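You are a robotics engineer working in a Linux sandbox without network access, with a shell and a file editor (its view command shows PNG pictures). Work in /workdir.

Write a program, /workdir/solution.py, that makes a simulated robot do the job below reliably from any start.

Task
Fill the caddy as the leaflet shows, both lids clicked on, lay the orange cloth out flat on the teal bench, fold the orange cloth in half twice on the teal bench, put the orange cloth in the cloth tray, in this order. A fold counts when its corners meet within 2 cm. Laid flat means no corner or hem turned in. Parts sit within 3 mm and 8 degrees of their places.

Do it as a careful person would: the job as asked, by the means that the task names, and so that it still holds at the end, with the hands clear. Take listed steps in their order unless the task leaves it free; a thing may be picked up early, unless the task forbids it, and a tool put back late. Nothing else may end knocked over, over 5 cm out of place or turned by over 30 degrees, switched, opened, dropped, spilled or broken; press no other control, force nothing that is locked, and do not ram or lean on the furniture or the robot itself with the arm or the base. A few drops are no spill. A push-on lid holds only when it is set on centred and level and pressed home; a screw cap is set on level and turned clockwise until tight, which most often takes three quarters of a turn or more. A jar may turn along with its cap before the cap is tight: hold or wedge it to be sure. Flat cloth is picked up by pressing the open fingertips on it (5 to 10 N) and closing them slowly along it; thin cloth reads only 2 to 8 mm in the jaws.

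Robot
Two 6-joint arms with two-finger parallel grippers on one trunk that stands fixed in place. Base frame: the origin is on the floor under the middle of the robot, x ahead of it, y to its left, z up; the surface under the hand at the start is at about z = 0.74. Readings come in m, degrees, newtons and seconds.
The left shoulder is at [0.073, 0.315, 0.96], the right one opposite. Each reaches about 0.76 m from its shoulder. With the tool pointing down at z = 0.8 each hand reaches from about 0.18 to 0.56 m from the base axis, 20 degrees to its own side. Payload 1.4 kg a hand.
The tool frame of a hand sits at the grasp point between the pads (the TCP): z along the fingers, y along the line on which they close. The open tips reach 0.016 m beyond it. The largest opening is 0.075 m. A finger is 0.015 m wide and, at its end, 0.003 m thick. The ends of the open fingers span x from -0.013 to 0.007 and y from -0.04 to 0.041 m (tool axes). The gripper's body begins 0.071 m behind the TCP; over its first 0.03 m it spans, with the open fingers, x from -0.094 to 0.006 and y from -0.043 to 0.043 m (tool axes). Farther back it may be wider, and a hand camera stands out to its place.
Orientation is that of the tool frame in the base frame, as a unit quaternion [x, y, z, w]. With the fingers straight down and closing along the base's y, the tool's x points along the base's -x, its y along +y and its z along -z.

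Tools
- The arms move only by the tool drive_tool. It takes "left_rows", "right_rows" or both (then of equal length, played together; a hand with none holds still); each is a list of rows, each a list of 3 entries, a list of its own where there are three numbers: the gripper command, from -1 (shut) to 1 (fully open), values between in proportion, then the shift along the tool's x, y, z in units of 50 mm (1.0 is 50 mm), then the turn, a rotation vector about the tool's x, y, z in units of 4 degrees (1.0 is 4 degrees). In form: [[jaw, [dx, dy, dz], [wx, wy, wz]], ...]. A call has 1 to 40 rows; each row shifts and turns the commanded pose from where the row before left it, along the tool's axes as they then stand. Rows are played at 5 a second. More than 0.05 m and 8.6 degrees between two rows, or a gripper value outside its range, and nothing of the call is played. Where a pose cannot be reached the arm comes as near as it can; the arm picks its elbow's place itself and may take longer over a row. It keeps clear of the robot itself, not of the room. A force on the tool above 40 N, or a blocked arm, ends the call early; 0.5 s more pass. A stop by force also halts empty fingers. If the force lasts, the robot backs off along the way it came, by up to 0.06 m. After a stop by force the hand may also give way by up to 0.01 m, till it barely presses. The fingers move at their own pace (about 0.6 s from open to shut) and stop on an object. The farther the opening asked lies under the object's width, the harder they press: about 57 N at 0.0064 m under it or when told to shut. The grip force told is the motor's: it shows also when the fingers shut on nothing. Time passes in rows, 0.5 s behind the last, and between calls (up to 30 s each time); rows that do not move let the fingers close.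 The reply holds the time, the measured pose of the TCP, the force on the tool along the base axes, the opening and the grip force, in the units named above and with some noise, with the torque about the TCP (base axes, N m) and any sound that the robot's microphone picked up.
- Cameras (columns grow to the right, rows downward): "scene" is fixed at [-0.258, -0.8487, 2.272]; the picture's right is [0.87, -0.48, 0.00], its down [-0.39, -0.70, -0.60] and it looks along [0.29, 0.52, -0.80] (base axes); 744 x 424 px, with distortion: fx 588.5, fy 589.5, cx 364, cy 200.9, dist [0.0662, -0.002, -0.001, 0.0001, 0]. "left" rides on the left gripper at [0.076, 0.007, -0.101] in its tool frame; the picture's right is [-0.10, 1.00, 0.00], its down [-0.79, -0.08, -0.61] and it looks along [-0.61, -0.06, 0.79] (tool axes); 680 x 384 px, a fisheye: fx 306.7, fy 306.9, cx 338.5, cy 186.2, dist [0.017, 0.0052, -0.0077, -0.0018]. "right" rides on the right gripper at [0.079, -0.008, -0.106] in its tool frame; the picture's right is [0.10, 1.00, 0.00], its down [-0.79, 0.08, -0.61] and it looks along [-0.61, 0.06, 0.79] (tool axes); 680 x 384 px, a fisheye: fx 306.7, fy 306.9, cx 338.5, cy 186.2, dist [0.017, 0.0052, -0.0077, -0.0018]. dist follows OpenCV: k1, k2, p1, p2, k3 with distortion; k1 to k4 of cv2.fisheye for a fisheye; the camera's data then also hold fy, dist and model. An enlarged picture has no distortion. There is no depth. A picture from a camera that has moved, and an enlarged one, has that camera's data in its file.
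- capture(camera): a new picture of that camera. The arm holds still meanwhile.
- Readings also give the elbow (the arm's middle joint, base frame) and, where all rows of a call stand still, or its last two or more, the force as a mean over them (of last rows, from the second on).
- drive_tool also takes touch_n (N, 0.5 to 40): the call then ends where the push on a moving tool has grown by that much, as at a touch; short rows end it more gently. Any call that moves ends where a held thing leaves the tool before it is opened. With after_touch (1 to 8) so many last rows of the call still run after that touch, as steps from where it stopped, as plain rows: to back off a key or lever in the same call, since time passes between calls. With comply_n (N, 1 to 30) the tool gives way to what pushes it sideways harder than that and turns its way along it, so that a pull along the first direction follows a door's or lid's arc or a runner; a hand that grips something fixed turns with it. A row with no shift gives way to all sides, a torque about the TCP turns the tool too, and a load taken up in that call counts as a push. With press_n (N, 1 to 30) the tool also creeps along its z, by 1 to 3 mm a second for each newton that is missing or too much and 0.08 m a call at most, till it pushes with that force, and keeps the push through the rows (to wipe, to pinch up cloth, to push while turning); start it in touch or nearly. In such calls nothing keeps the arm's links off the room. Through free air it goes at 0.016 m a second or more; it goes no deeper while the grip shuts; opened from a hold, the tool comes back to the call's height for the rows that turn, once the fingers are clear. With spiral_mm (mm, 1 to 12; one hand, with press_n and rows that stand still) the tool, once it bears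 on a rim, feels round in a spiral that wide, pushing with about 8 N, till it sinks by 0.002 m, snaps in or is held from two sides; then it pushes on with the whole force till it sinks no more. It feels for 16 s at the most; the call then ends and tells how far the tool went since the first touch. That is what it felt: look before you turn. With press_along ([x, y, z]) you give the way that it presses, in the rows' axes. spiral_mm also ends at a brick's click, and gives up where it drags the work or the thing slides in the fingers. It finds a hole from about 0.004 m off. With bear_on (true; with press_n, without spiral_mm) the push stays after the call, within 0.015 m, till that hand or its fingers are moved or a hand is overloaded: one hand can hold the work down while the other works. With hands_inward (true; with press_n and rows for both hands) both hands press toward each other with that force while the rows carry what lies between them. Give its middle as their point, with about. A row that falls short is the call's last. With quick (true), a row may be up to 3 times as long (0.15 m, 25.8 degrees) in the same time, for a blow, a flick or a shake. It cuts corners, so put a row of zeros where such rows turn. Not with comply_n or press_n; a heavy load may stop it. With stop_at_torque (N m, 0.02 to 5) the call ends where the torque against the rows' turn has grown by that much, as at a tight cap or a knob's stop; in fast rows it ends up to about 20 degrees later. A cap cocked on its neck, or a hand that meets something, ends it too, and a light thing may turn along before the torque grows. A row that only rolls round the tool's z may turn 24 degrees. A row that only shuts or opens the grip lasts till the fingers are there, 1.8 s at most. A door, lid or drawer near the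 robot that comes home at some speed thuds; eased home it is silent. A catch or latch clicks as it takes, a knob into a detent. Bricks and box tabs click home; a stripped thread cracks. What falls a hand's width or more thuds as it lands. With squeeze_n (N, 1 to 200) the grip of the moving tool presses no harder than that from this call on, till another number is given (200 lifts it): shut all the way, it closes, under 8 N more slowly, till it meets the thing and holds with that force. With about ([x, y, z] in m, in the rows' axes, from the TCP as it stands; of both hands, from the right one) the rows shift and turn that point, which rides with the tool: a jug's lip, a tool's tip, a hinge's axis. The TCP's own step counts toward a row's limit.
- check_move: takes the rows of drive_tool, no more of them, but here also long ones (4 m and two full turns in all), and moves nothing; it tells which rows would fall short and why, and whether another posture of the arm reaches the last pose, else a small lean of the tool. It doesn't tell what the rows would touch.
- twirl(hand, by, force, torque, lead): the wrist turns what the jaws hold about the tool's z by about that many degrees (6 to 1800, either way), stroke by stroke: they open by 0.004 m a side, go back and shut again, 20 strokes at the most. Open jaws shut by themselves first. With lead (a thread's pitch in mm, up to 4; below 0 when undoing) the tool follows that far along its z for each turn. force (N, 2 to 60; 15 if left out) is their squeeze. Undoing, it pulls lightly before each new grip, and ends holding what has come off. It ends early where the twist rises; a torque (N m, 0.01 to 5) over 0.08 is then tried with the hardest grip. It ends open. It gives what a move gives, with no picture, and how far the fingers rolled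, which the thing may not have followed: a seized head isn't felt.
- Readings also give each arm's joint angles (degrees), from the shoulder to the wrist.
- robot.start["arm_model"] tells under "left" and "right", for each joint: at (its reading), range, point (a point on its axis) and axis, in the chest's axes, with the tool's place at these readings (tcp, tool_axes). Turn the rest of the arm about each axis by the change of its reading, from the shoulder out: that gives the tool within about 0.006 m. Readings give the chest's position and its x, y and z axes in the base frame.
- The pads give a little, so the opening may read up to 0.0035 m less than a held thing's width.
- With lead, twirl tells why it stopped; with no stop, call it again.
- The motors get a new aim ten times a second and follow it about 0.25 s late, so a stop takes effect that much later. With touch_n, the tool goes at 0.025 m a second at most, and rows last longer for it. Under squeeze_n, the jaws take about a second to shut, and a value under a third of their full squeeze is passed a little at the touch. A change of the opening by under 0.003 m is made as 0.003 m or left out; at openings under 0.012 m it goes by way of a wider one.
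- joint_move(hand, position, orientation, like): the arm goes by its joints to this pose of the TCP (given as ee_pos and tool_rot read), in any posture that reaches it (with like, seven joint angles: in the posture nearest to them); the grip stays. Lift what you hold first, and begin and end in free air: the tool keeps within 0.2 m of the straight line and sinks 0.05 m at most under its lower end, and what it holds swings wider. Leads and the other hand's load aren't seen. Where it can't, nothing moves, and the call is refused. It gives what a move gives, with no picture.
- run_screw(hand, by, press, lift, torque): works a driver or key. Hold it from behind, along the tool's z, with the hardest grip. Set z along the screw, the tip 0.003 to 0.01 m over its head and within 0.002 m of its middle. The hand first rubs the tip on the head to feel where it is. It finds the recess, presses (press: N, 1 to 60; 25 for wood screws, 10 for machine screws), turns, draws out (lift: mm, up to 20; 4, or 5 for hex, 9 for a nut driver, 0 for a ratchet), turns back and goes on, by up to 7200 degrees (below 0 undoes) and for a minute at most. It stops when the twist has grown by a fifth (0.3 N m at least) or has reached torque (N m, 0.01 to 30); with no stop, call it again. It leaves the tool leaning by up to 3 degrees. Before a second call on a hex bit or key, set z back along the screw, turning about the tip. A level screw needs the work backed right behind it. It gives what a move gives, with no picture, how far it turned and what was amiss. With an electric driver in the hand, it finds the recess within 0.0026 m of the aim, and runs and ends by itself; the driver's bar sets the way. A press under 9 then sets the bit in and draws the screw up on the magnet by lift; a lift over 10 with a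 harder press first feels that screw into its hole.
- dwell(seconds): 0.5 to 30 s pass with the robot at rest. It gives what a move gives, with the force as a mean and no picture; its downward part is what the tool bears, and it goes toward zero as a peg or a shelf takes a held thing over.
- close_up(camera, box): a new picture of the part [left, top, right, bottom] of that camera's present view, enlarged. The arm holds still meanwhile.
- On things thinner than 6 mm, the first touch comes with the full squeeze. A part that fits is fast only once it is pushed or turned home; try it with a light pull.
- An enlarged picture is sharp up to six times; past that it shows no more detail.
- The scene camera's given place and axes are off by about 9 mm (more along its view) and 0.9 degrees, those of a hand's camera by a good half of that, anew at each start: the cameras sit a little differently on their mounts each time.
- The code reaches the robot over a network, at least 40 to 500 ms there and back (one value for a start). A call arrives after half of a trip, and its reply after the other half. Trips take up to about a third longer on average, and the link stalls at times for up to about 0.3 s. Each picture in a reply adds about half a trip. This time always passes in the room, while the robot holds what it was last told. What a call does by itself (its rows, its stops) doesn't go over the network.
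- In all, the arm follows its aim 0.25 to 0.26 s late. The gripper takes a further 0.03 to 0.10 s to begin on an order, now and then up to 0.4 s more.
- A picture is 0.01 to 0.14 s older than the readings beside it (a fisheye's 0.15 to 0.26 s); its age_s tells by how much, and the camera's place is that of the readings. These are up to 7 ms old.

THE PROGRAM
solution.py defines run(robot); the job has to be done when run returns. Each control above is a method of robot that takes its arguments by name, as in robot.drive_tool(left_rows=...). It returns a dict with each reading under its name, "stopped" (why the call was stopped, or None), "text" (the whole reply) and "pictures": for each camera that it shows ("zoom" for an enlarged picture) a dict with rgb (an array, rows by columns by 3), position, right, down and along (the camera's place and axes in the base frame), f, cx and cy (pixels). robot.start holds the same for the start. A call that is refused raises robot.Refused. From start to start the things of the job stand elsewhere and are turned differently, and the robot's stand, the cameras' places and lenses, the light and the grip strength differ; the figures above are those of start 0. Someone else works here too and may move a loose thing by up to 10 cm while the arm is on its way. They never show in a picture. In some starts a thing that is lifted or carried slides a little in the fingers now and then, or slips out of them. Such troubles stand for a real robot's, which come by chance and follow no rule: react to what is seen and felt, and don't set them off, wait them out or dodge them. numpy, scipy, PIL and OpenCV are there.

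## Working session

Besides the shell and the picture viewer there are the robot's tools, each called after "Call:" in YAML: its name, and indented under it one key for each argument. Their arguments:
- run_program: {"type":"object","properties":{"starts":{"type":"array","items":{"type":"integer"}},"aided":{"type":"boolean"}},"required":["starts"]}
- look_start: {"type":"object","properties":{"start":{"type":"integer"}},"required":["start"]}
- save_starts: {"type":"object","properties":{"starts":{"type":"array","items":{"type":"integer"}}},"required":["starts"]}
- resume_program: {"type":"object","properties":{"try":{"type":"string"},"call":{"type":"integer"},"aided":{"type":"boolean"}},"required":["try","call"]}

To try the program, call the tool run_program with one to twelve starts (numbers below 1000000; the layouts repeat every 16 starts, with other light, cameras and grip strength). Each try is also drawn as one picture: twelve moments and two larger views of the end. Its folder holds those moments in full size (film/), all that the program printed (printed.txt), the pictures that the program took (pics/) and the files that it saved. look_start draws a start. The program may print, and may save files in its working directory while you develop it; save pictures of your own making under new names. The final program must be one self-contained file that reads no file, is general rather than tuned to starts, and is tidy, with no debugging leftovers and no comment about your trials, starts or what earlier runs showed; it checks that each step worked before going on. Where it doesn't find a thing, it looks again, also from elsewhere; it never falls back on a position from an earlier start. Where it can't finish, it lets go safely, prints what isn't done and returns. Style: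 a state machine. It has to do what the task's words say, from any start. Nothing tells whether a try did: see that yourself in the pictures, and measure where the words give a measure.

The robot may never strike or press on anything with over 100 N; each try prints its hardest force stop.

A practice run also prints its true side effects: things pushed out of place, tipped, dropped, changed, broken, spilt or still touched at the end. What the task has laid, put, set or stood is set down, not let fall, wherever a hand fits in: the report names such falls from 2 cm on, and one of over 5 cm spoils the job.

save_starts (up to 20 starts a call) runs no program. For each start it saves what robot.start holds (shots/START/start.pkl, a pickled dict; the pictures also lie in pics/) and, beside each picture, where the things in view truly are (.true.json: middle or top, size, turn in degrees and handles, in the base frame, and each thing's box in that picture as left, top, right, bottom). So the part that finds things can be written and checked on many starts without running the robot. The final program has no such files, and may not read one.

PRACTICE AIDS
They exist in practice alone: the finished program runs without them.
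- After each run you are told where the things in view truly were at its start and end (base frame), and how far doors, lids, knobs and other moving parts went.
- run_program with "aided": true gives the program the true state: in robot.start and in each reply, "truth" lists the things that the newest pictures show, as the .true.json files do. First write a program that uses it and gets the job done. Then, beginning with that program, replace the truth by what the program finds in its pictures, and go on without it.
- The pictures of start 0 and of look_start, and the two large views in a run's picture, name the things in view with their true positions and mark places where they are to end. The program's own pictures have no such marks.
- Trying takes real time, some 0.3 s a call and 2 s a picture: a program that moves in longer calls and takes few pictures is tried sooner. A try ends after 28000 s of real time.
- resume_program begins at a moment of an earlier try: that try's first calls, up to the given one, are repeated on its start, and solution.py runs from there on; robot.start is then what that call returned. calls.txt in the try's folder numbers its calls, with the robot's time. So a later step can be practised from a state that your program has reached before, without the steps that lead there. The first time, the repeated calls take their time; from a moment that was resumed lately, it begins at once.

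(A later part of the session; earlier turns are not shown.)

```bash
cd /workdir/runs; for s in 3 11 1; do echo == $s; sed -n '/checkpoint [0-9]* dropper/,$p' 071_start$s/say.txt | cut -c1-150; done; echo; grep -h TROUBLE 071_*/say.txt | cut -c1-150; tail -8 071_start13/say.txt | cut -c1-400; cat /workdir/src/p5_parts.py
```

```text
== 3
checkpoint 219 dropper t=0
   fit 223 blower 0.95 moved [-1.4, 2.4, -0.5] [-0.1, 0.4] true [0, -2, 0] []
   fit 226 blower 0.89 moved [0.4, -1.6, 1.0] [-0.3, 0.7] true [-1, 0, -1] []
blower taken 232 35/4 w36.6 f8 hold [2.3, 0.0, 45.8]
 carried 235 -55/4
   fit 236 blower 0.53 moved [1.2, -0.7, -0.3] [-0.3, -0.1] true [-1, 0, 0] True
   fit 236 blower 0.63 moved [3.0, -0.4, -4.1] [0.4, 4.9] true [-3, 2, 4] True
   low 237 28 [-0.7, -4.3, 26.1] true [-2, -6, 26] 1 2
   fit 241 blower 0.56 moved [0.0, 0.2, -0.2] [-0.0, -0.0] true [-1, 1, 0] True
   fit 241 blower 0.64 moved [1.7, 0.6, -3.9] [0.8, 5.7] true [-2, 2, 3] True
   low 242 24 [-3.2, -0.0, 21.3] true [-3, -1, 23] 1 2
   low 246 13 [1.3, -0.1, 17.9] true [1, -1, 19] 1 2
   low 247 0 [-6.1, 6.9, 10.5] true [-8, 9, 7] 16 2
   low 248 36 [2.5, -0.2, 36.6] true [0, 3, 31] 18 2
TROUBLE 248 the blower did not go home
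   fit 249 blower 0.16 moved [0.0, 0.6, -0.1] [-0.1, -0.0] true [-3, 2, -5] True
   fit 249 blower 0.32 moved [-15.0, 0.8, 9.6] [0.8, 4.3] true [6, -11, -15] True
   low 250 28 [3.9, 0.2, 30.1] true [0, 3, 25] 19 2
   fit 254 blower 0.14 moved [-0.0, -0.1, -0.0] [0.0, -0.0] true [-2, 3, -5] True
   fit 254 blower 0.38 moved [-6.1, 1.2, 5.5] [2.1, -0.7] true [0, -3, -10] True
   low 255 24 [-1.0, -0.2, 24.8] true [-4, 3, 19] 18 2
   low 259 13 [-1.6, 0.3, 16.6] true [-5, 3, 11] 20 2
   low 260 0 [-7.7, 8.8, 9.9] true [-11, 13, 5] 35 2
   low 261 36 [-2.3, 0.9, 33.2] true [-7, 7, 26] 38 2
TROUBLE 261 the blower did not go home
   fit 262 blower 0.21 moved [-0.0, 0.1, 0.1] [-0.0, 0.0] true [-2, 4, -3] True
   fit 262 blower 0.28 moved [-1.3, 2.7, -3.2] [0.6, 3.3] true [-3, 2, 0] True
   low 263 28 [-3.7, 0.3, 15.8] true [-6, 3, 13] 37 2
   fit 267 blower 0.20 moved [-0.5, -0.4, -0.8] [0.1, -0.3] true [-3, 5, -4] True
   fit 267 blower 0.24 moved [-14.8, 0.9, 9.1] [0.6, 1.0] true [4, -8, -14] True
   low 268 24 [-1.7, -2.9, 23.3] true [-5, 1, 19] 38 2
   low 272 13 [1.2, -3.3, 17.7] true [-2, 0, 13] 38 2
   low 273 0 [-4.5, 4.2, 12.3] true [-8, 8, 11] 51 2
   low 274 36 [-1.6, -2.9, 32.6] true [-6, 2, 30] 54 2
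TROUBLE 274 the blower did not go home
   fit 275 blower 0.19 moved [-0.5, 0.3, -0.4] [-0.1, -0.1] true [-4, 6, -1] True
   fit 275 blower 0.27 moved [8.3, 0.1, -6.1] [0.2, -1.6] true [-9, 13, 4] True
   low 276 28 [11.2, -3.8, 28.0] true [5, 1, 29] 55 2
   fit 280 blower 0.20 moved [0.3, 0.2, 0.3] [0.0, 0.1] true [-5, 5, -1] True
   fit 280 blower 0.31 moved [-15.8, 1.2, 10.5] [0.1, 3.3] true [4, -9, -11] True
   low 281 24 [2.5, -4.7, 26.0] true [-1, 2, 26] 54 2
   low 285 13 [2.0, -2.7, 14.0] true [-1, 4, 14] 54 2
   low 286 0 [-2.7, 2.1, 6.0] true [-6, 10, 11] 66 2
   push 287 [-2.4, -0.5, -13.8] [0.0, 0.8] F [2.0, 0.0, 5.0] 2 None
 in 288 [-2.7, 5.3, -6.4]
 open 75
   fit 291 blower 0.45 moved [-0.3, 2.5, -2.5] [-0.5, -0.1] true [-7, 7, 14] True
checkpoint 291 blower t=0
== 11
checkpoint 226 dropper t=0
   fit 229 blower 0.95 moved [0.3, 0.0, 0.1] [0.0, 0.3] true [-4, -1, 0] []
   fit 232 blower 0.93 moved [0.2, 0.5, 1.6] [-0.0, 0.5] true [-4, -1, -2] []
blower taken 238 -10/5 w35.9 f11 hold [5.1, -0.0, 46.6]
 carried 241 -50/5
   fit 242 blower 0.42 moved [0.4, -1.0, 0.3] [-0.7, 0.4] true [-2, 1, -1] True
   fit 242 blower 0.70 moved [4.2, 1.6, -7.4] [1.1, 4.9] true [-6, 2, 7] True
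   low 243 28 [-2.4, -3.7, 21.1] true [-11, 0, 24] 4 2
   fit 247 blower 0.69 moved [-0.3, 0.1, -0.3] [0.0, 0.0] true [-8, 6, 4] True
   fit 247 blower 0.72 moved [-0.3, 0.0, -1.7] [0.2, 2.2] true [-8, 6, 5] True
   low 248 24 [-5.8, -0.4, 17.1] true [-13, 6, 22] 5 2
   low 252 13 [4.2, -1.3, 21.9] true [-4, 8, 27] 6 2
   low 253 36 [-0.7, 2.1, 33.0] true [-9, 9, 37] 5 2
TROUBLE 253 the blower did not go home
   fit 254 blower 0.64 moved [-0.2, -0.0, 0.2] [0.0, 0.2] true [-8, 6, 4] True
   fit 254 blower 0.71 moved [-0.1, -0.1, -1.3] [0.2, 2.9] true [-8, 6, 6] True
   low 255 28 [0.1, -0.1, 27.6] true [-7, 9, 33] 5 2
   fit 256 blower 0.66 moved [-0.3, 0.3, -0.3] [0.1, 0.0] true [-8, 7, 4] True
   fit 256 blower 0.71 moved [-0.1, 0.0, -1.7] [0.1, 2.2] true [-8, 7, 6] True
   low 257 24 [8.6, -0.0, 29.3] true [-1, 8, 32] 6 2
   low 261 13 [-3.1, 1.2, 15.5] true [-11, 8, 20] 5 2
   low 262 0 [-0.3, -1.5, 13.5] true [-8, 5, 20] 2 2
   low 263 36 [0.1, 0.4, 35.4] true [-8, 5, 40] 2 2
TROUBLE 263 the blower did not go home
   fit 264 blower 0.57 moved [-0.5, -1.2, 1.1] [-1.1, 0.4] true [-6, 6, 4] True
   fit 264 blower 0.64 moved [-5.7, -0.2, 2.2] [-0.4, 4.3] true [-4, 2, 3] True
   low 265 28 [-2.7, 0.4, 25.6] true [-9, 6, 30] 1 2
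   fit 269 blower 0.58 moved [-0.0, -0.1, 0.4] [-0.1, 0.1] true [-6, 6, 5] True
   fit 269 blower 0.65 moved [-4.7, 0.9, 1.3] [0.7, 3.8] true [-4, 2, 4] True
   low 270 24 [-1.8, 1.1, 23.9] true [-9, 7, 27] 1 2
   low 274 13 [0.3, 0.9, 15.5] true [-7, 6, 21] 0 2
   low 275 0 [5.9, -5.3, 12.4] true [-1, -1, 15] 10 2
   low 276 36 [-5.8, -1.2, 29.6] true [-12, 0, 29] 13 2
TROUBLE 276 the blower did not go home
   fit 277 blower 0.46 moved [-0.4, -0.8, 1.5] [-0.8, 0.4] true [-4, 5, -1] True
   fit 277 blower 0.67 moved [-3.7, -0.5, 3.7] [-0.7, 0.5] true [-3, 2, -3] True
   low 278 28 [-1.6, -5.1, 24.8] true [-7, 1, 25] 11 2
   fit 282 blower 0.60 moved [-1.1, -0.1, 0.8] [-0.2, 0.0] true [-6, 3, -1] True
   fit 282 blower 0.57 moved [-6.9, 0.2, 0.8] [0.1, 6.7] true [-2, -1, -1] True
   low 283 24 [-2.9, -2.5, 16.7] true [-6, 3, 16] 12 2
   low 287 13 [0.3, -0.8, 16.3] true [-4, 4, 16] 12 2
   low 288 0 [8.4, -11.3, 10.1] true [4, -8, 10] 28 2
   low 289 36 [1.9, -2.0, 38.5] true [-2, 0, 36] 31 2
TROUBLE 289 the blower did not go home
   fit 290 blower 0.37 moved [-0.3, -0.7, 0.9] [-0.2, 0.1] true [-4, 1, -3] True
   fit 290 blower 0.67 moved [-10.4, 0.9, 3.9] [1.0, 10.4] true [1, -8, -6] True
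   low 291 28 [-3.1, 1.2, 23.4] true [-7, 1, 18] 22 2
   fit 295 blower 0.66 moved [0.0, -0.1, -0.5] [0.1, 0.1] true [-4, 1, -5] True
   fit 295 blower 0.75 moved [-1.2, 0.0, -1.7] [0.5, 4.8] true [-3, 0, -3] True
   low 296 24 [0.3, 1.0, 25.3] true [-5, 1, 21] 21 2
   low 300 13 [-1.0, 1.1, 17.7] true [-5, 1, 15] 22 2
   low 301 0 [14.3, -12.4, 7.6] true [10, -15, 7] 50 2
   push 302 [2.9, -3.8, -6.7] [-0.3, -0.7] F [3.0, -2.0, 5.0] 2 None
 in 303 [16.9, -20.2, 3.3]
 open 75
   fit 306 blower 0.13 moved [-0.3, 0.3, -0.5] [0.3, -0.1] true [18, -28, 9] False
checkpoint 306 blower t=0
== 1
checkpoint 196 dropper t=0
   fit 200 blower 0.85 moved [2.0, -1.9, 0.3] [0.1, 0.1] true [-1, 1, 0] []
   fit 203 blower 0.74 moved [-1.7, 0.5, 0.2] [-0.0, 0.1] true [1, 0, 0] []
blower taken 208 -30/23 w36.4 f10 hold [14.5, -0.0, 44.4]
 carried 211 -80/24
   fit 212 blower 0.39 moved [0.3, 0.6, 0.3] [0.0, 0.1] true [2, -2, 0] True
   fit 212 blower 0.45 moved [5.1, -0.1, -0.2] [-0.4, -2.7] true [2, 3, 1] True
   low 213 28 [0.5, -0.2, 30.1] true [3, -2, 30] 1 2
   fit 217 blower 0.53 moved [0.1, 0.0, -0.1] [0.2, 0.0] true [0, -1, 0] True
   fit 217 blower 0.75 moved [7.5, 0.3, -0.4] [0.4, -5.3] true [-1, 6, 0] True
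   low 218 24 [0.9, -0.5, 25.0] true [1, -2, 25] 1 2
   low 222 13 [1.2, 0.6, 14.6] true [1, -1, 15] 0 2
   low 223 0 [0.0, -1.1, 0.9] true [1, -1, 1] 0 2
   push 224 [-1.1, -0.1, -2.0] [0.1, 0.1] F [2.0, -0.0, 7.0] 2 None
 in 225 [-1.4, -1.4, -0.2]
 open 75
   fit 228 blower 0.88 moved [-0.3, 0.0, 0.9] [0.2, 0.1] true [1, -1, -1] True
checkpoint 228 blower t=0

TROUBLE 129 the tube did not go home
TROUBLE 133 the tube did not go home
TROUBLE 209 the dropper did not go home
TROUBLE 253 the blower did not go home
TROUBLE 263 the blower did not go home
TROUBLE 276 the blower did not go home
TROUBLE 289 the blower did not go home
TROUBLE 132 a move was stopped: stopped in row 6 (left hand): the arm was blocked (arm near the robot's body); the commanded pose is now the measured 
TROUBLE 133 the tube did not go home
TROUBLE 145 the tube did not go home
TROUBLE 249 the blower did not go home
TROUBLE 262 the blower did not go home
TROUBLE 275 the blower did not go home
TROUBLE 288 the blower did not go home
TROUBLE 66 the dispenser did not go home
TROUBLE 78 the dispenser did not go home
TROUBLE 248 the blower did not go home
TROUBLE 261 the blower did not go home
TROUBLE 274 the blower did not go home
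TROUBLE 72 the dispenser did not go home
TROUBLE 117 the steel lid did not go home
TROUBLE 161 the tube did not go home
TROUBLE 267 the blower did not go home
TROUBLE 280 the blower did not go home
TROUBLE 293 the blower did not go home
TROUBLE 306 the blower did not go home
TROUBLE 319 the blower did not go home
TROUBLE 332 the blower did not go home 
TROUBLE 189 the dropper did not go home
TROUBLE 202 the dropper did not go home
left_ee_pos: [0.2119, 0.1143, 0.8198]
left_tool_rot: [0.55, 0.821, 0.065, -0.139]
left_force: [0.6, 0.6, -1.2]
left_torque: [-0.06, -0.03, 0.01]
left_width: 0.075
left_finger_force: 0.1

EXC Trouble("a move was stopped: stopped in row 6 (left hand): the arm was blocked (arm near the robot's body); the commanded pose is now the measured one") [('work', 1914), ('take', 1409), ('travel', 1070)]


# ------------------------------------------------------------- seeing the parts

class Kind:
    """A turned part: its colours, its profile of (height, radius) in mm, and how it is held and seated."""

    def __init__(self, colours, profile, hold, squeeze, on="caddy", seat=0.005):
        self.colours, self.hold, self.squeeze, self.on, self.seat = colours, hold, squeeze, on, seat
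        self.heights, self.radii = np.array(profile).T / 1000
        self.height, self.radius = self.heights[-1], self.radii.max()
        self.rings = joined([circle(UP * z, r, int(r * 2400)) for z, r in zip(self.heights, self.radii)])

    def radius_at(self, z):
        return np.interp(z, self.heights + 1e-9 * np.arange(len(self.heights)), self.radii)

    def depth(self, points):
        """How far points lie inside the part, in its own axes."""
        z = points[..., 2]
        return np.minimum(self.radius_at(z) - norm(points[..., :2]), np.minimum(z, self.height - z))

    def outline(self, eye):
        """The silhouette and a flat top's rim as seen from a point, in the part's own axes."""
        pieces = [self.rings]
        for z, r, rise, growth in zip(self.heights, self.radii, np.diff(self.heights), np.diff(self.radii)):
            cosine = (r + growth / rise * (eye[2] - z)) / norm(eye[:2]) if rise > 0.003 else 1
            for out in towards(heading(eye) + np.degrees(np.arccos(cosine)) * np.array([1, -1])) if abs(cosine) < 1 else ():
                start = out * r + UP * z
                pieces.append(segment(start, start + out * growth + UP * rise, -out, 0.002, 0.001))
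        outline = joined(pieces)
        rays = outline.points[:, None] + unit(eye - outline.points)[:, None] * np.linspace(-0.03, 0.03, 81)[:, None]
        on_top = (outline.points[:, 2] > self.height - 0.0015) & (self.height < 0.02)
        return Outline(*(rows[(self.depth(rays).max(1) < 0.00005) | on_top] for rows in outline))


PARTS = {
    "dispenser": Kind(("blue", "pale"), [(0, 21), (1, 22), (52, 22), (59, 15), (59, 17), (66, 17), (66, 13.4),
                                         (73.3, 13.4), (75, 11.7)], 0.036, 25),
    "steel lid": Kind(("bare",), [(0, 17), (14, 17), (15, 16)], 0.0105, 35, "dispenser", 0.069),
    "tube": Kind(("pale",), [(0, 12.3), (0.7, 13), (67, 13), (68, 12.3), (68, 10.6), (75, 10.6), (75, 8.2), (79, 7.8)],
                 0.046, 20),
    "green lid": Kind(("green",), [(0, 13.5), (14, 13.5), (15, 12.5)], 0.0105, 35, "tube", 0.073),
    "dropper": Kind(("yellow", "pale"), [(0, 14), (1, 15), (55.5, 15), (62.5, 8.5), (73, 8.5), (73, 3.3), (90, 1.5)],
                    0.038, 15),
    "blower": Kind(("red",), [(0, 16), (1, 17), (22, 17), (32, 20.3), (42, 21), (54, 18.5), (66, 9), (66, 6.4),
                              (100, 2.2)], 0.038, 10)}
STANDING = vec(0.005, 0.005, 0.0005, 0.005, 0.005)


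def fit_part(pictures, kind, pose, spread, blocked=None, reaches=(8, 6, 4, 3, 2, 1.5, 1.5)):
    """Fit a part's pose to its edges in some pictures; gives it and the share of the edges that agree.

    The spread tells how far the pose may be off: three shifts and two tilts, in the part's axes.
    """
    information, offset, start = np.diag(spread ** -2), np.zeros(5), pose
    outlines = [kind.outline(to_local(pose, picture.pose.p)) for picture in pictures]
    if blocked:
        outlines = [Outline(*(rows[~blocked(to_world(pose, outline.points), picture.pose.p)] for rows in outline))
                    for picture, outline in zip(pictures, outlines)]
    for reach in reaches:
        found = [picture.edges(picture.tints, placed(pose, outline), reach * picture.zoom, 2.0)
                 for picture, outline in zip(pictures, outlines)]
        zooms = np.hstack([[picture.zoom] * len(edges.misses) for picture, edges in zip(pictures, found)])
        misses = np.hstack([edges.misses for edges in found]) / zooms
        slopes = np.vstack([np.hstack([edges.slopes @ start.R, cross(edges.points - pose.p, edges.slopes) @ start.R[:, :2]])
                            for edges in found]) / zooms[:, None]
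        step = robust_step(misses, slopes, offset, information, reach / 3, 0.25 * reach)[0]
        offset += step
        pose = Pose(to_world(start, offset[:3]), start.R @ turn(vec(offset[3:], 0)))
    return pose, np.sum(np.abs(misses + slopes @ step) < 0.7) / max(sum(edges.tried for edges in found), 30)


class Parts:
    """Finds the parts and keeps track of their poses."""

    def __init__(self, hands):
        self.hands, self.poses = hands, {}

    def note(self, name, pose):
        """Record where a part stands, or with None that it is not known to stand anywhere."""
        self.poses.pop(name, None)
        self.hands.posts.pop(name, None)
        if pose is not None:
            self.poses[name], self.hands.posts[name] = pose, Post(pose.p, PARTS[name].radius, PARTS[name].height)

    def look(self, arm, held):
        """A picture whose pose is refined by as much of the caddy as the parts leave to be seen."""
        picture = self.hands.look(arm)
        clear = picture.clear.copy()
        for name, pose in {**self.poses, **held}.items():
            picture.hide(to_world(pose, PARTS[name].rings.points * 1.06))
        picture.shows, picture.clear = self.hands.survey.observe(picture, "caddy"), clear
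        return picture

    def fit(self, pictures, name, pose, spread=STANDING, extra={}, **options):
        """Fit a part's pose, leaving out the edges that the caddy and the other parts hide."""
        caddy, others = self.hands.survey.pose_of("caddy"), {**self.poses, **extra}
        others.pop(name, None)

        def blocked(points, eye):
            rays = points[:, None] + unit(eye - points)[:, None] * np.arange(0, 0.13, 0.003)[:, None]
            depths = [PARTS[other].depth(to_local(at, rays)) + 0.001 for other, at in others.items()]
            depths.append((vec(FIXTURES["caddy"].half, FIXTURES["caddy"].height + 0.001) - np.abs(to_local(caddy, rays))).min(-1))
            return np.max(depths, (0, 2)) > 0

        return fit_part(pictures, PARTS[name], pose, spread, blocked, **options)

    @staticmethod
    def _likeness(pictures, kind):
        """For each place on the bench, how well the pictures agree that such a part stands there."""
        masks = [(sum(picture.colour(colour) * share for colour, share in zip(kind.colours, (1, 0.5))), picture.colour("teal"))
                 for picture in pictures]
        off, scores = np.hypot(*(np.indices((23, 23)) - 11)) * SHELF.cell, []
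        for z in [kind.height] if kind.height < 0.02 else (0.008, 0.02, 0.035, 0.05):
            grids = [SHELF.pixels(picture, BENCH_Z + z) for picture in pictures]
            views = np.array([picture.read(np.dstack([*mask, picture.clear]) * picture.clear[..., None], grid)
                              for picture, mask, grid in zip(pictures, masks, grids)])
            own, teal = views[..., 0].sum(0) / (views[..., 2].sum(0) + 0.3), views[..., 1].max(0)
            beyond = off - kind.radius_at(z)
            core, rim = np.float32(beyond < -0.002), np.float32((beyond > 0.003) & (beyond < 0.01))
            scores.append(cv2.filter2D(own - teal, -1, core / core.sum()) + cv2.filter2D(teal - 0.5 * own, -1, 0.5 * rim / rim.sum()))
        return np.mean(scores, 0)

    def detect(self, pictures, name):
        """Where on the bench a part stands, or None."""
        kind, best = PARTS[name], (0.33, None)
        score = self._likeness(pictures, kind)
        score[self.hands.gaps(on_bench(SHELF.xy) + UP * 0.001, [name, "cloth"]) < 0.006] = -1
        for _ in range(3):
            cell = np.unravel_index(score.argmax(), score.shape)
            if score[cell] < 0.5:
                break
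            pose, share = self.fit(pictures, name, upright(on_bench(SHELF.place(cell))))
            best = max(best, (share * min(score[cell], 1), upright(on_bench(pose.p))), key=lambda found: found[0])
            score[norm(SHELF.xy - SHELF.place(cell)) < 0.025] = -1
        return best[1]

    def chart(self, pictures):
        """Map how far each place is from the cloth, and from anything large that covers the bench."""
        orange, teal = (np.max([SHELF.view(picture, picture.colour(name), BENCH_Z) for picture in pictures], 0) > 0.5
                        for name in ("orange", "teal"))
        for name, patch, size in (("cloth", orange & ~teal, 5), ("covered", ~teal, 19)):
            patch = cv2.morphologyEx(np.uint8(patch), cv2.MORPH_OPEN, np.ones((size, size)))
            self.hands.maps[name] = np.minimum(cv2.distanceTransform(1 - patch, cv2.DIST_L2, 3) * SHELF.cell, 1)
```

```bash
cd /workdir; grep -n "HOLES =" -A2 src/p3_survey.py; grep -n "FIXTURES =" -A4 src/p3_survey.py; cat dev/fitv.py; cd dev; python3 fitv.py 071 3:226,3:236,11:242,1:217,1:200,11:247 330
```

```text
6:HOLES = {"dispenser": (0.004, 0.0638, 0.02275), "tube": (0.004, 0.0159, 0.01375),
7-         "dropper": (0.004, -0.024, 0.01575), "blower": (0.004, -0.0679, 0.01775)}
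8-FIXTURES = {"caddy": Fixture(38, (0.037, 0.105), 0.026, "dark", (-0.3, 1.0, 0.0), list(HOLES.values())),
8:FIXTURES = {"caddy": Fixture(38, (0.037, 0.105), 0.026, "dark", (-0.3, 1.0, 0.0), list(HOLES.values())),
9-            "tray": Fixture(41, (0.1168, 0.1168), 0.023, "blue", (0.0, 1.0, -0.28), [])}
10-ARM_MEAN = vec(np.zeros(12), np.radians([3.0, -0.4]), np.zeros(5))
11-ARM_SPREAD = vec([0.005] * 3, np.radians([0.3] * 3), np.radians([0.4, 0.4, 0.9, 2.6, 1.4, 1.2, 3.5, 0.4]),
12-                 [0.007, 0.004, 0.003], np.radians([0.3, 0.3]))
from show import *
# python3 fitv.py run start:call,... px
run=int(sys.argv[1]); W=int(sys.argv[3]); ims=[]; cache={}
for a in sys.argv[2].split(','):
    s,n=map(int,a.split(':')); cache[s]=cache.get(s) or load(run,s); LOG,calls,P=cache[s]; p=P[n]; k=4; im=bgr(p,k); c=[]
    for e in LOG:
        if e[0]=='fit' and e[1]==n:
            for po,col in ((e[4],(0,0,255)),):
                po=Pose(*po); px=p.project(placed(po,PARTS[e[2]].outline(to_local(po,p.pose.p))).points); dots(im,px,col,k,2); c.append(px)
    c=np.vstack(c); m=(c.min(0)+c.max(0))/2*k; h=int(np.ptp(c,axis=0).max()*k*.62)+20; im=cv2.getRectSubPix(im,(2*h,2*h),tuple(map(float,m))); im=cv2.resize(im,(W,W),interpolation=cv2.INTER_AREA); cv2.putText(im,a,(3,14),0,.5,(0,255,255),1); ims.append(im)
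sheet(ims,min(len(ims),1500//W),W)
```

View /workdir/v/a.png

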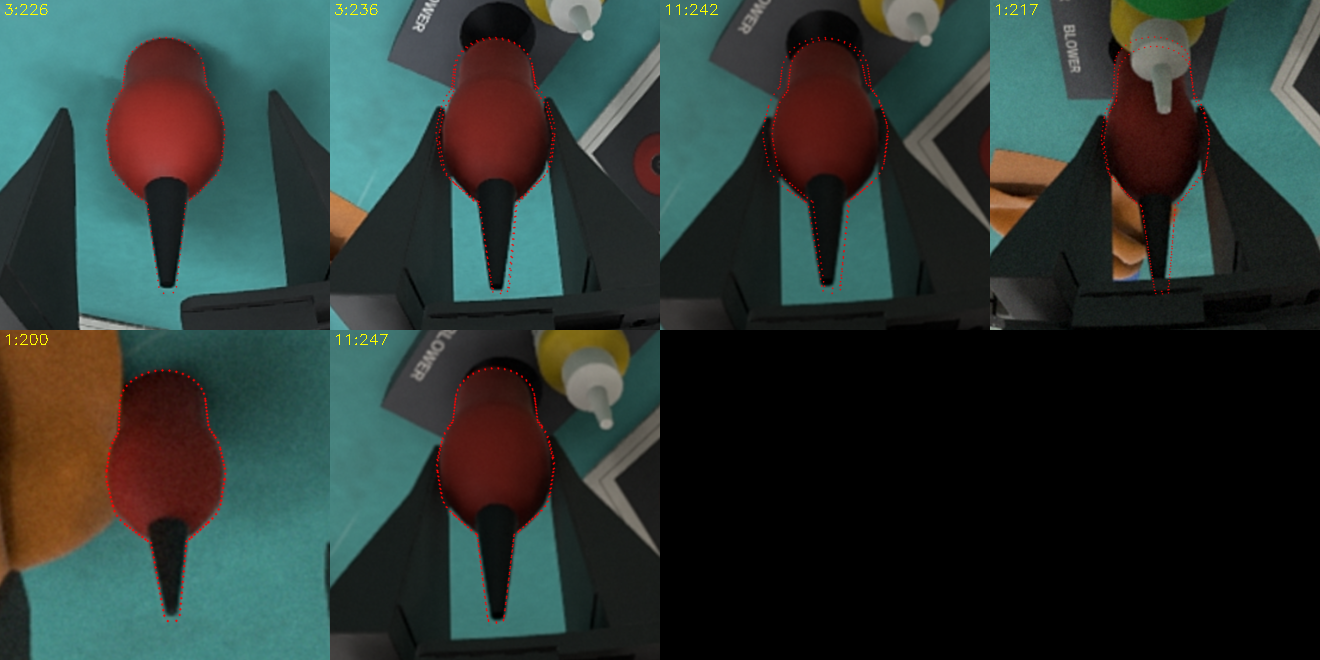

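```bash
cd /workdir/src && cat p2_picture.py; grep -h "taken" ../runs/071_*/say.txt | awk '{print $1,$(NF-5),$(NF-4)}' | sort | tr '\n' ';' | cut -c1-900
```

```text
# ------------------------------------------------------------------ pictures

HUES = {"red": (-12, 14), "orange": (17, 39), "yellow": (42, 68), "green": (100, 150),
        "teal": (155, 194), "blue": (200, 235)}
Outline = namedtuple("Outline", "points tangents inward")
Edges = namedtuple("Edges", "points misses slopes tried")


class Picture:
    """A picture with its lens and the pose of its camera."""

    def __init__(self, data):
        self.rgb = data["rgb"]
        self.pose = Pose(np.array(data["position"], float),
                         squared_up(np.array([data["right"], data["down"], data["along"]]).T))
        self.focal = np.array([data["f"], data.get("fy", data["f"])])
        self.centre = np.array([data["cx"], data["cy"]])
        self.fisheye = data.get("model") == "fisheye"
        self.dist = np.array(data.get("dist", np.zeros(4)), float)
        self.size = np.array(self.rgb.shape[1::-1])
        self.zoom = self.focal[0] / 307
        smooth = cv2.GaussianBlur(self.rgb.astype(np.float32) / 255, (0, 0), 0.7)
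        self.hue, self.saturation, self.value = cv2.split(cv2.cvtColor(smooth, cv2.COLOR_RGB2HSV))
        light = (self.rgb.astype(np.float32) / 255) ** 2.2
        self.light = cv2.GaussianBlur(light, (0, 0), 0.7) * (100 / np.percentile(light[::4, ::4, 1], 70))
        self.tints = self.light @ np.float32([[1.5, 0, 0], [-0.35, -1, 0.4], [0, 1, 0]])
        self.clear = np.zeros(self.rgb.shape[:2], np.uint8)
        self.clear[2:-2, 2:-2] = 1
        if self.fisheye:
            rows, columns = np.indices(self.clear.shape)
            self.clear[np.hypot(columns - self.centre[0], rows - self.centre[1]) > 1.06 * self.focal[0]] = 0

    def _bend(self, square):
        k = self.dist
        square = np.minimum(square, 2.1)
        return 1 + square * (k[0] + square * (k[1] + square * (k[2] + square * k[3])))

    def project(self, points):
        local = to_local(self.pose, points)
        flat, depth = local[..., :2], local[..., 2:]
        if self.fisheye:
            off = norm(flat)[..., None] + 1e-12
            angle = np.arctan2(off, depth)
            return flat / off * angle * self._bend(angle ** 2) * self.focal + self.centre
        return flat / np.maximum(depth, 1e-3) * self.focal + self.centre

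    def rays(self, pixels):
        flat = (np.asarray(pixels, float) - self.centre) / self.focal
        if not self.fisheye:
            return unit(np.concatenate([flat, np.ones_like(flat[..., :1])], -1)) @ self.pose.R.T
        angle = off = norm(flat)[..., None] + 1e-12
        for _ in range(5):
            angle = off / self._bend(angle ** 2)
        return np.concatenate([flat / off * np.sin(angle), np.cos(angle)], -1) @ self.pose.R.T

    def on_plane(self, pixels, z):
        rays = self.rays(pixels)
        return self.pose.p + rays * (z - self.pose.p[2]) / np.minimum(rays[..., 2:], -1e-3)

    def colour(self, name):
        """The mask of one colour."""
        if name == "dark":
            return (self.value < 0.42) & (self.saturation < 0.33)
        if name == "pale":
            return (self.value > 0.4) & (self.saturation < 0.25)
        if name == "bare":
            return self.saturation < 0.33
        low, high = HUES[name]
        floor = {"teal": 0.28, "orange": 0.55, "yellow": 0.5, "red": 0.45}.get(name, 0.38)
        return ((self.hue - low) % 360 < high - low) & (self.saturation > floor) & (self.value > 0.12)

    def mix(self, *weights):
        """A weighted sum of the channels, in linear light scaled to the picture's middle brightness."""
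        return self.light @ np.float32(weights)

    @staticmethod
    def read(image, pixels, outside=0.0):
        """An image's values at an array of pixels."""
        pixels = np.asarray(pixels, np.float32)
        grid = pixels if pixels.ndim == 3 else pixels.reshape(-1, 1, 2)
        values = cv2.remap(image.astype(np.float32), grid, None, cv2.INTER_LINEAR,
                           borderMode=cv2.BORDER_CONSTANT, borderValue=[outside] * 3)
        return values.reshape(pixels.shape[:-1] + image.shape[2:])

    def shape(self, points):
        """The mask of the convex body that these points span."""
        mask = np.zeros_like(self.clear)
        points = points[to_local(self.pose, points)[:, 2] > (-0.02 if self.fisheye else 0.005)]
        if len(points) > 2:
            pixels = np.rint(self.project(points).clip(-20000, 20000)).astype(np.int32)
            cv2.fillConvexPoly(mask, cv2.convexHull(pixels), 1)
        return mask

    def hide(self, points):
        self.clear[self.shape(points) > 0] = 0

    def edges(self, image, outline, reach, floor):
        """Find where an image rises on the way out across an outline; any change counts in a colour image."""
        points, tangents, inward = outline
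        at = self.project(points)
        along = unit(self.project(points + tangents * 1e-4) - at)
        out = along[:, ::-1] * [1, -1]
        out *= -np.sign(((self.project(points + inward * 1e-4) - at) * out).sum(1))[:, None]
        seen = np.all([self.read(self.clear, at + out * side) > 0.99 for side in (-2, 2)], 0) if len(at) else []
        if not np.any(seen):
            return Edges(np.zeros((0, 3)), np.zeros(0), np.zeros((0, 3)), 0)
        points, at, along, out = points[seen], at[seen], along[seen], out[seen]
        steps = np.arange(-reach - 3, reach + 3.01, 0.5)
        lines = at[:, None] + out[:, None] * steps[:, None]
        profile = sum(self.read(image, lines + along[:, None] * side) for side in (-1.5, 0, 1.5)) / 3
        rise = gaussian_filter1d(profile, 1.4, axis=1, order=1) * 2
        rise = (norm(rise) if rise.ndim == 3 else rise) * (self.read(self.clear, lines) > 0.99)
        peaks = (rise >= np.roll(rise, 1, 1)) & (rise >= np.roll(rise, -1, 1)) & (np.abs(steps) <= reach)
        best = (rise * peaks * np.exp(-0.5 * (steps / reach) ** 2)).argmax(1).clip(1, len(steps) - 2)
        rows = np.arange(len(at))
        before, peak, after = (rise[rows, best + k] for k in (-1, 0, 1))
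        found = peaks[rows, best] & (peak > floor) & (before != 0) & (after != 0)
        offset = steps[best] + 0.25 * (before - after) / np.minimum(before - 2 * peak + after, -1e-9)
        slopes = np.stack([((self.project(points + axis * 1e-5) - at) * out).sum(1) for axis in np.eye(3)], 1) / 1e-5
        return Edges(points[found], -offset[found], slopes[found], len(at))


def joined(outlines):
    return Outline(*map(np.vstack, zip(*outlines)))


def placed(pose, outline):
    return Outline(to_world(pose, outline.points), outline.tangents @ pose.R.T, outline.inward @ pose.R.T)


def segment(a, b, inward, spacing, spare=0.002):
    length = norm(b - a)
    parts = np.linspace(spare, length - spare, max(int(length / spacing), 2))[:, None] / length
    return Outline(a + (b - a) * parts, np.tile(unit(b - a), (len(parts), 1)), np.tile(inward, (len(parts), 1)))


def circle(centre, radius, count=32):
    angles = np.arange(count) * 2 * np.pi / count
    out = np.column_stack([np.cos(angles), np.sin(angles), np.zeros(count)])
    return Outline(centre + radius * out, np.cross(UP, out), -out)


def block(low, high, count=2):
    """A lattice of points that fills a box."""
    return np.array(list(itertools.product(*np.linspace(low, high, count).T)))


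def finger_points(opening, margin=0.0):
    """Points on each of the two fingers, in tool axes: slices of nine from the tip to the root."""
    slices = ((TIP + margin, -0.007, 0.003), (-0.012, -0.026, 0.008), (-0.03, -0.039, 0.015), (-0.05, -0.06, 0.024),
              (-0.071, -0.094, 0.026))
    points = np.vstack([np.unique(block([back - margin, -margin, z], [0.006 + margin, thick + margin, z], 3), axis=0)
                        for z, back, thick in slices]) + [0, opening / 2, 0]
    return points, points * [1, -1, 1]


def hand_points(opening):
    """Points on the fingers, and points on the gripper's body and camera, in tool axes."""
    fingers = np.vstack([np.vstack([points, (points[:-9] + points[9:]) / 2]) for points in finger_points(opening)])
    body = block([-0.094, -0.055, -0.13], [0.006, 0.055, -0.071], 5)
    shell = (np.abs(body - body.mean(0)) > np.ptp(body, axis=0) * 0.49).any(1)
    return fingers, np.vstack([body[shell], block([0.05, -0.025, -0.135], [0.098, 0.025, -0.097], 3)])


def robust_step(misses, slopes, offset, information, scale, noise):
    """The change of parameters that best cancels the misses, given a prior; and the information after it."""
    step = np.zeros(len(offset))
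    for widen in (4, 2, 1, 1, 1):
        weights = 1 / (1 + ((misses + slopes @ step) / (scale * widen)) ** 2) ** 2 / noise ** 2
        total = slopes.T @ (weights[:, None] * slopes) + information
        step = -np.linalg.solve(total, slopes.T @ (weights * misses) + information @ offset)
    return step, total


class Plan:
    """A grid over the bench, on which pictures are seen from above."""

    def __init__(self, low, high, cell):
        self.low, self.cell = np.array(low), cell
        self.xy = np.stack(np.meshgrid(*(np.arange(a, b, cell) for a, b in zip(low, high)), indexing="ij"), -1)

    def pixels(self, picture, z):
        return picture.project(np.dstack([self.xy, np.full(self.xy.shape[:2], z)]))

    def view(self, picture, image, z):
        return picture.read(image * picture.clear, self.pixels(picture, z))

    def index(self, points):
        return (np.asarray(points)[..., :2] - self.low) / self.cell

    def place(self, index):
        return self.low + np.asarray(index) * self.cell
blower w35.9 f11;blower w36.1 f11;blower w36.4 f10;blower w36.4 f10;blower w36.4 f9;blower w36.6 f8;blower w36.7 f9;dispenser w42.9 f21;dispenser w43.0 f21;dispenser w43.0 f25;dispenser w43.0 f25;dispenser w43.2 f21;dispenser w43.2 f22;dispenser w43.2 f24;dispenser w43.3 f22;dropper w28.8 f10;dropper w29.0 f12;dropper w29.0 f9;dropper w29.0 f9;dropper w29.1 f10;dropper w29.1 f11;dropper w29.2 f9;green w26.1 f32;green w26.2 f28;green w26.2 f30;green w26.2 f31;green w26.2 f32;green w26.3 f30;green w26.4 f31;steel w32.7 f34;steel w32.8 f31;steel w32.8 f31;steel w32.8 f31;steel w32.9 f30;steel w32.9 f32;steel w32.9 f33;steel w33.0 f31;tube w25.0 f18;tube w25.0 f19;tube w25.1 f16;tube w25.1 f20;tube w25.2 f16;tube w25.2 f16;tube w25.2 f17;tube w25.4 f17;
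```

```bash
cd /workdir/runs; for s in 3 5 7 14 11; do echo == $s; grep -v "fit\|det\|check\|open" 071_start$s/say.txt | awk '/taken/{n=$1} /low/{buf=buf"\n"$0} /TROUBLE/{ if(n!="blower") print n, buf; buf=""} / in /{buf=""}' | cut -c1-70; done | head -70
```

```text
== 3
dispenser 
   low 58 28 [1.2, -2.5, 27.9] true [-2, -3, 28] 0 0
   low 61 24 [-0.4, -0.6, 24.7] true [-2, 0, 24] 1 0
   low 65 13 [-4.0, -1.2, 20.0] true [-5, -1, 20] 1 0
   low 66 36 [0.2, -0.4, 34.3] true [-2, 0, 32] 1 0
dispenser 
   low 68 28 [4.4, 0.2, 25.9] true [3, 1, 27] 0 0
   low 73 24 [-3.6, 0.4, 23.3] true [-4, 1, 22] 2 0
   low 77 13 [2.7, 2.1, 20.5] true [1, 3, 21] 1 0
   low 78 36 [-3.9, 0.1, 28.1] true [-5, 1, 26] 2 0
== 5
dispenser 
   low 61 28 [-2.4, -1.6, 24.3] true [-4, -3, 25] 1 0
   low 66 24 [-3.4, -0.6, 20.8] true [-5, -2, 22] 1 0
   low 70 13 [3.0, 0.8, 19.0] true [0, 0, 21] 1 0
   low 71 0 [2.4, 1.7, 17.7] true [0, 1, 19] 2 0
   low 72 36 [-0.3, -0.2, 32.6] true [-4, 0, 32] 1 0
steel 
   low 107 13 [0.4, -2.5, 15.9] true [-2, -3, 16] 1 0
   low 112 9 [-0.7, 0.6, 12.2] true [-3, -1, 12] 0 0
   low 116 0 [3.8, 1.3, 5.9] true [2, 1, 6] 0 0
   low 117 21 [-1.3, -0.5, 13.7] true [-3, -1, 12] 2 0
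tube 
   low 151 28 [0.1, -2.8, 27.0] true [-1, -3, 26] 0 1
   low 156 24 [0.6, -1.3, 27.0] true [-1, -1, 26] 0 1
   low 160 13 [2.2, 0.1, 21.1] true [1, -1, 21] 1 1
   low 161 36 [-3.0, -0.9, 29.1] true [-4, -1, 27] 1 1
== 7
dropper 
   low 179 28 [4.7, 1.0, 33.1] true [3, -2, 32] 1 2
   low 184 24 [-1.8, -1.4, 22.9] true [-2, -3, 23] 0 2
   low 188 13 [1.2, -1.0, 20.4] true [1, -2, 21] 0 2
   low 189 36 [-0.8, -2.3, 27.6] true [-1, -2, 27] 1 2
dropper 
   low 191 28 [0.2, -0.8, 24.8] true [0, -2, 24] 0 2
   low 196 24 [0.2, -0.6, 25.5] true [0, -1, 26] 0 2
   low 200 13 [0.1, -0.4, 16.1] true [0, 0, 17] 0 2
   low 201 0 [-0.0, 0.3, 11.1] true [0, 0, 12] 0 2
   low 202 36 [-2.6, -0.5, 29.0] true [-3, -1, 29] 1 2
== 14
tube 
   low 123 28 [4.6, -2.5, 33.7] true [3, -3, 34] 1 1
   low 128 24 [0.5, 0.1, 26.7] true [-1, 0, 26] 1 1
   low 132 13 [1.7, 0.6, 20.3] true [0, 1, 20] 1 1
   low 133 36 [-0.5, -0.6, 31.5] true [-2, 0, 29] 0 1
tube 
   low 135 28 [-3.7, -0.4, 20.5] true [-4, 0, 21] 0 1
   low 140 24 [5.2, 0.7, 26.1] true [3, 1, 25] 1 1
   low 144 13 [3.4, 1.1, 21.2] true [2, 0, 21] 1 1
   low 145 36 [2.7, 0.4, 36.1] true [1, 0, 33] 0 1
== 11
tube 
   low 123 28 [2.0, 0.6, 26.2] true [-2, -2, 24] 0 1
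   low 128 24 [-1.4, -0.7, 22.2] true [-6, -2, 22] 1 1
   low 132 13 [3.8, 0.1, 19.4] true [-1, -1, 20] 1 1
   low 133 36 [-2.1, 0.0, 34.1] true [-6, -1, 33] 1 1
dropper 
   low 199 28 [2.9, -2.2, 29.1] true [-1, -3, 29] 0 2
   low 204 24 [4.7, -1.6, 26.8] true [1, -1, 25] 1 2
   low 208 13 [0.8, -1.0, 19.3] true [-2, 0, 19] 1 2
   low 209 36 [-8.1, -0.2, 27.6] true [-9, 0, 25] 2 2
```

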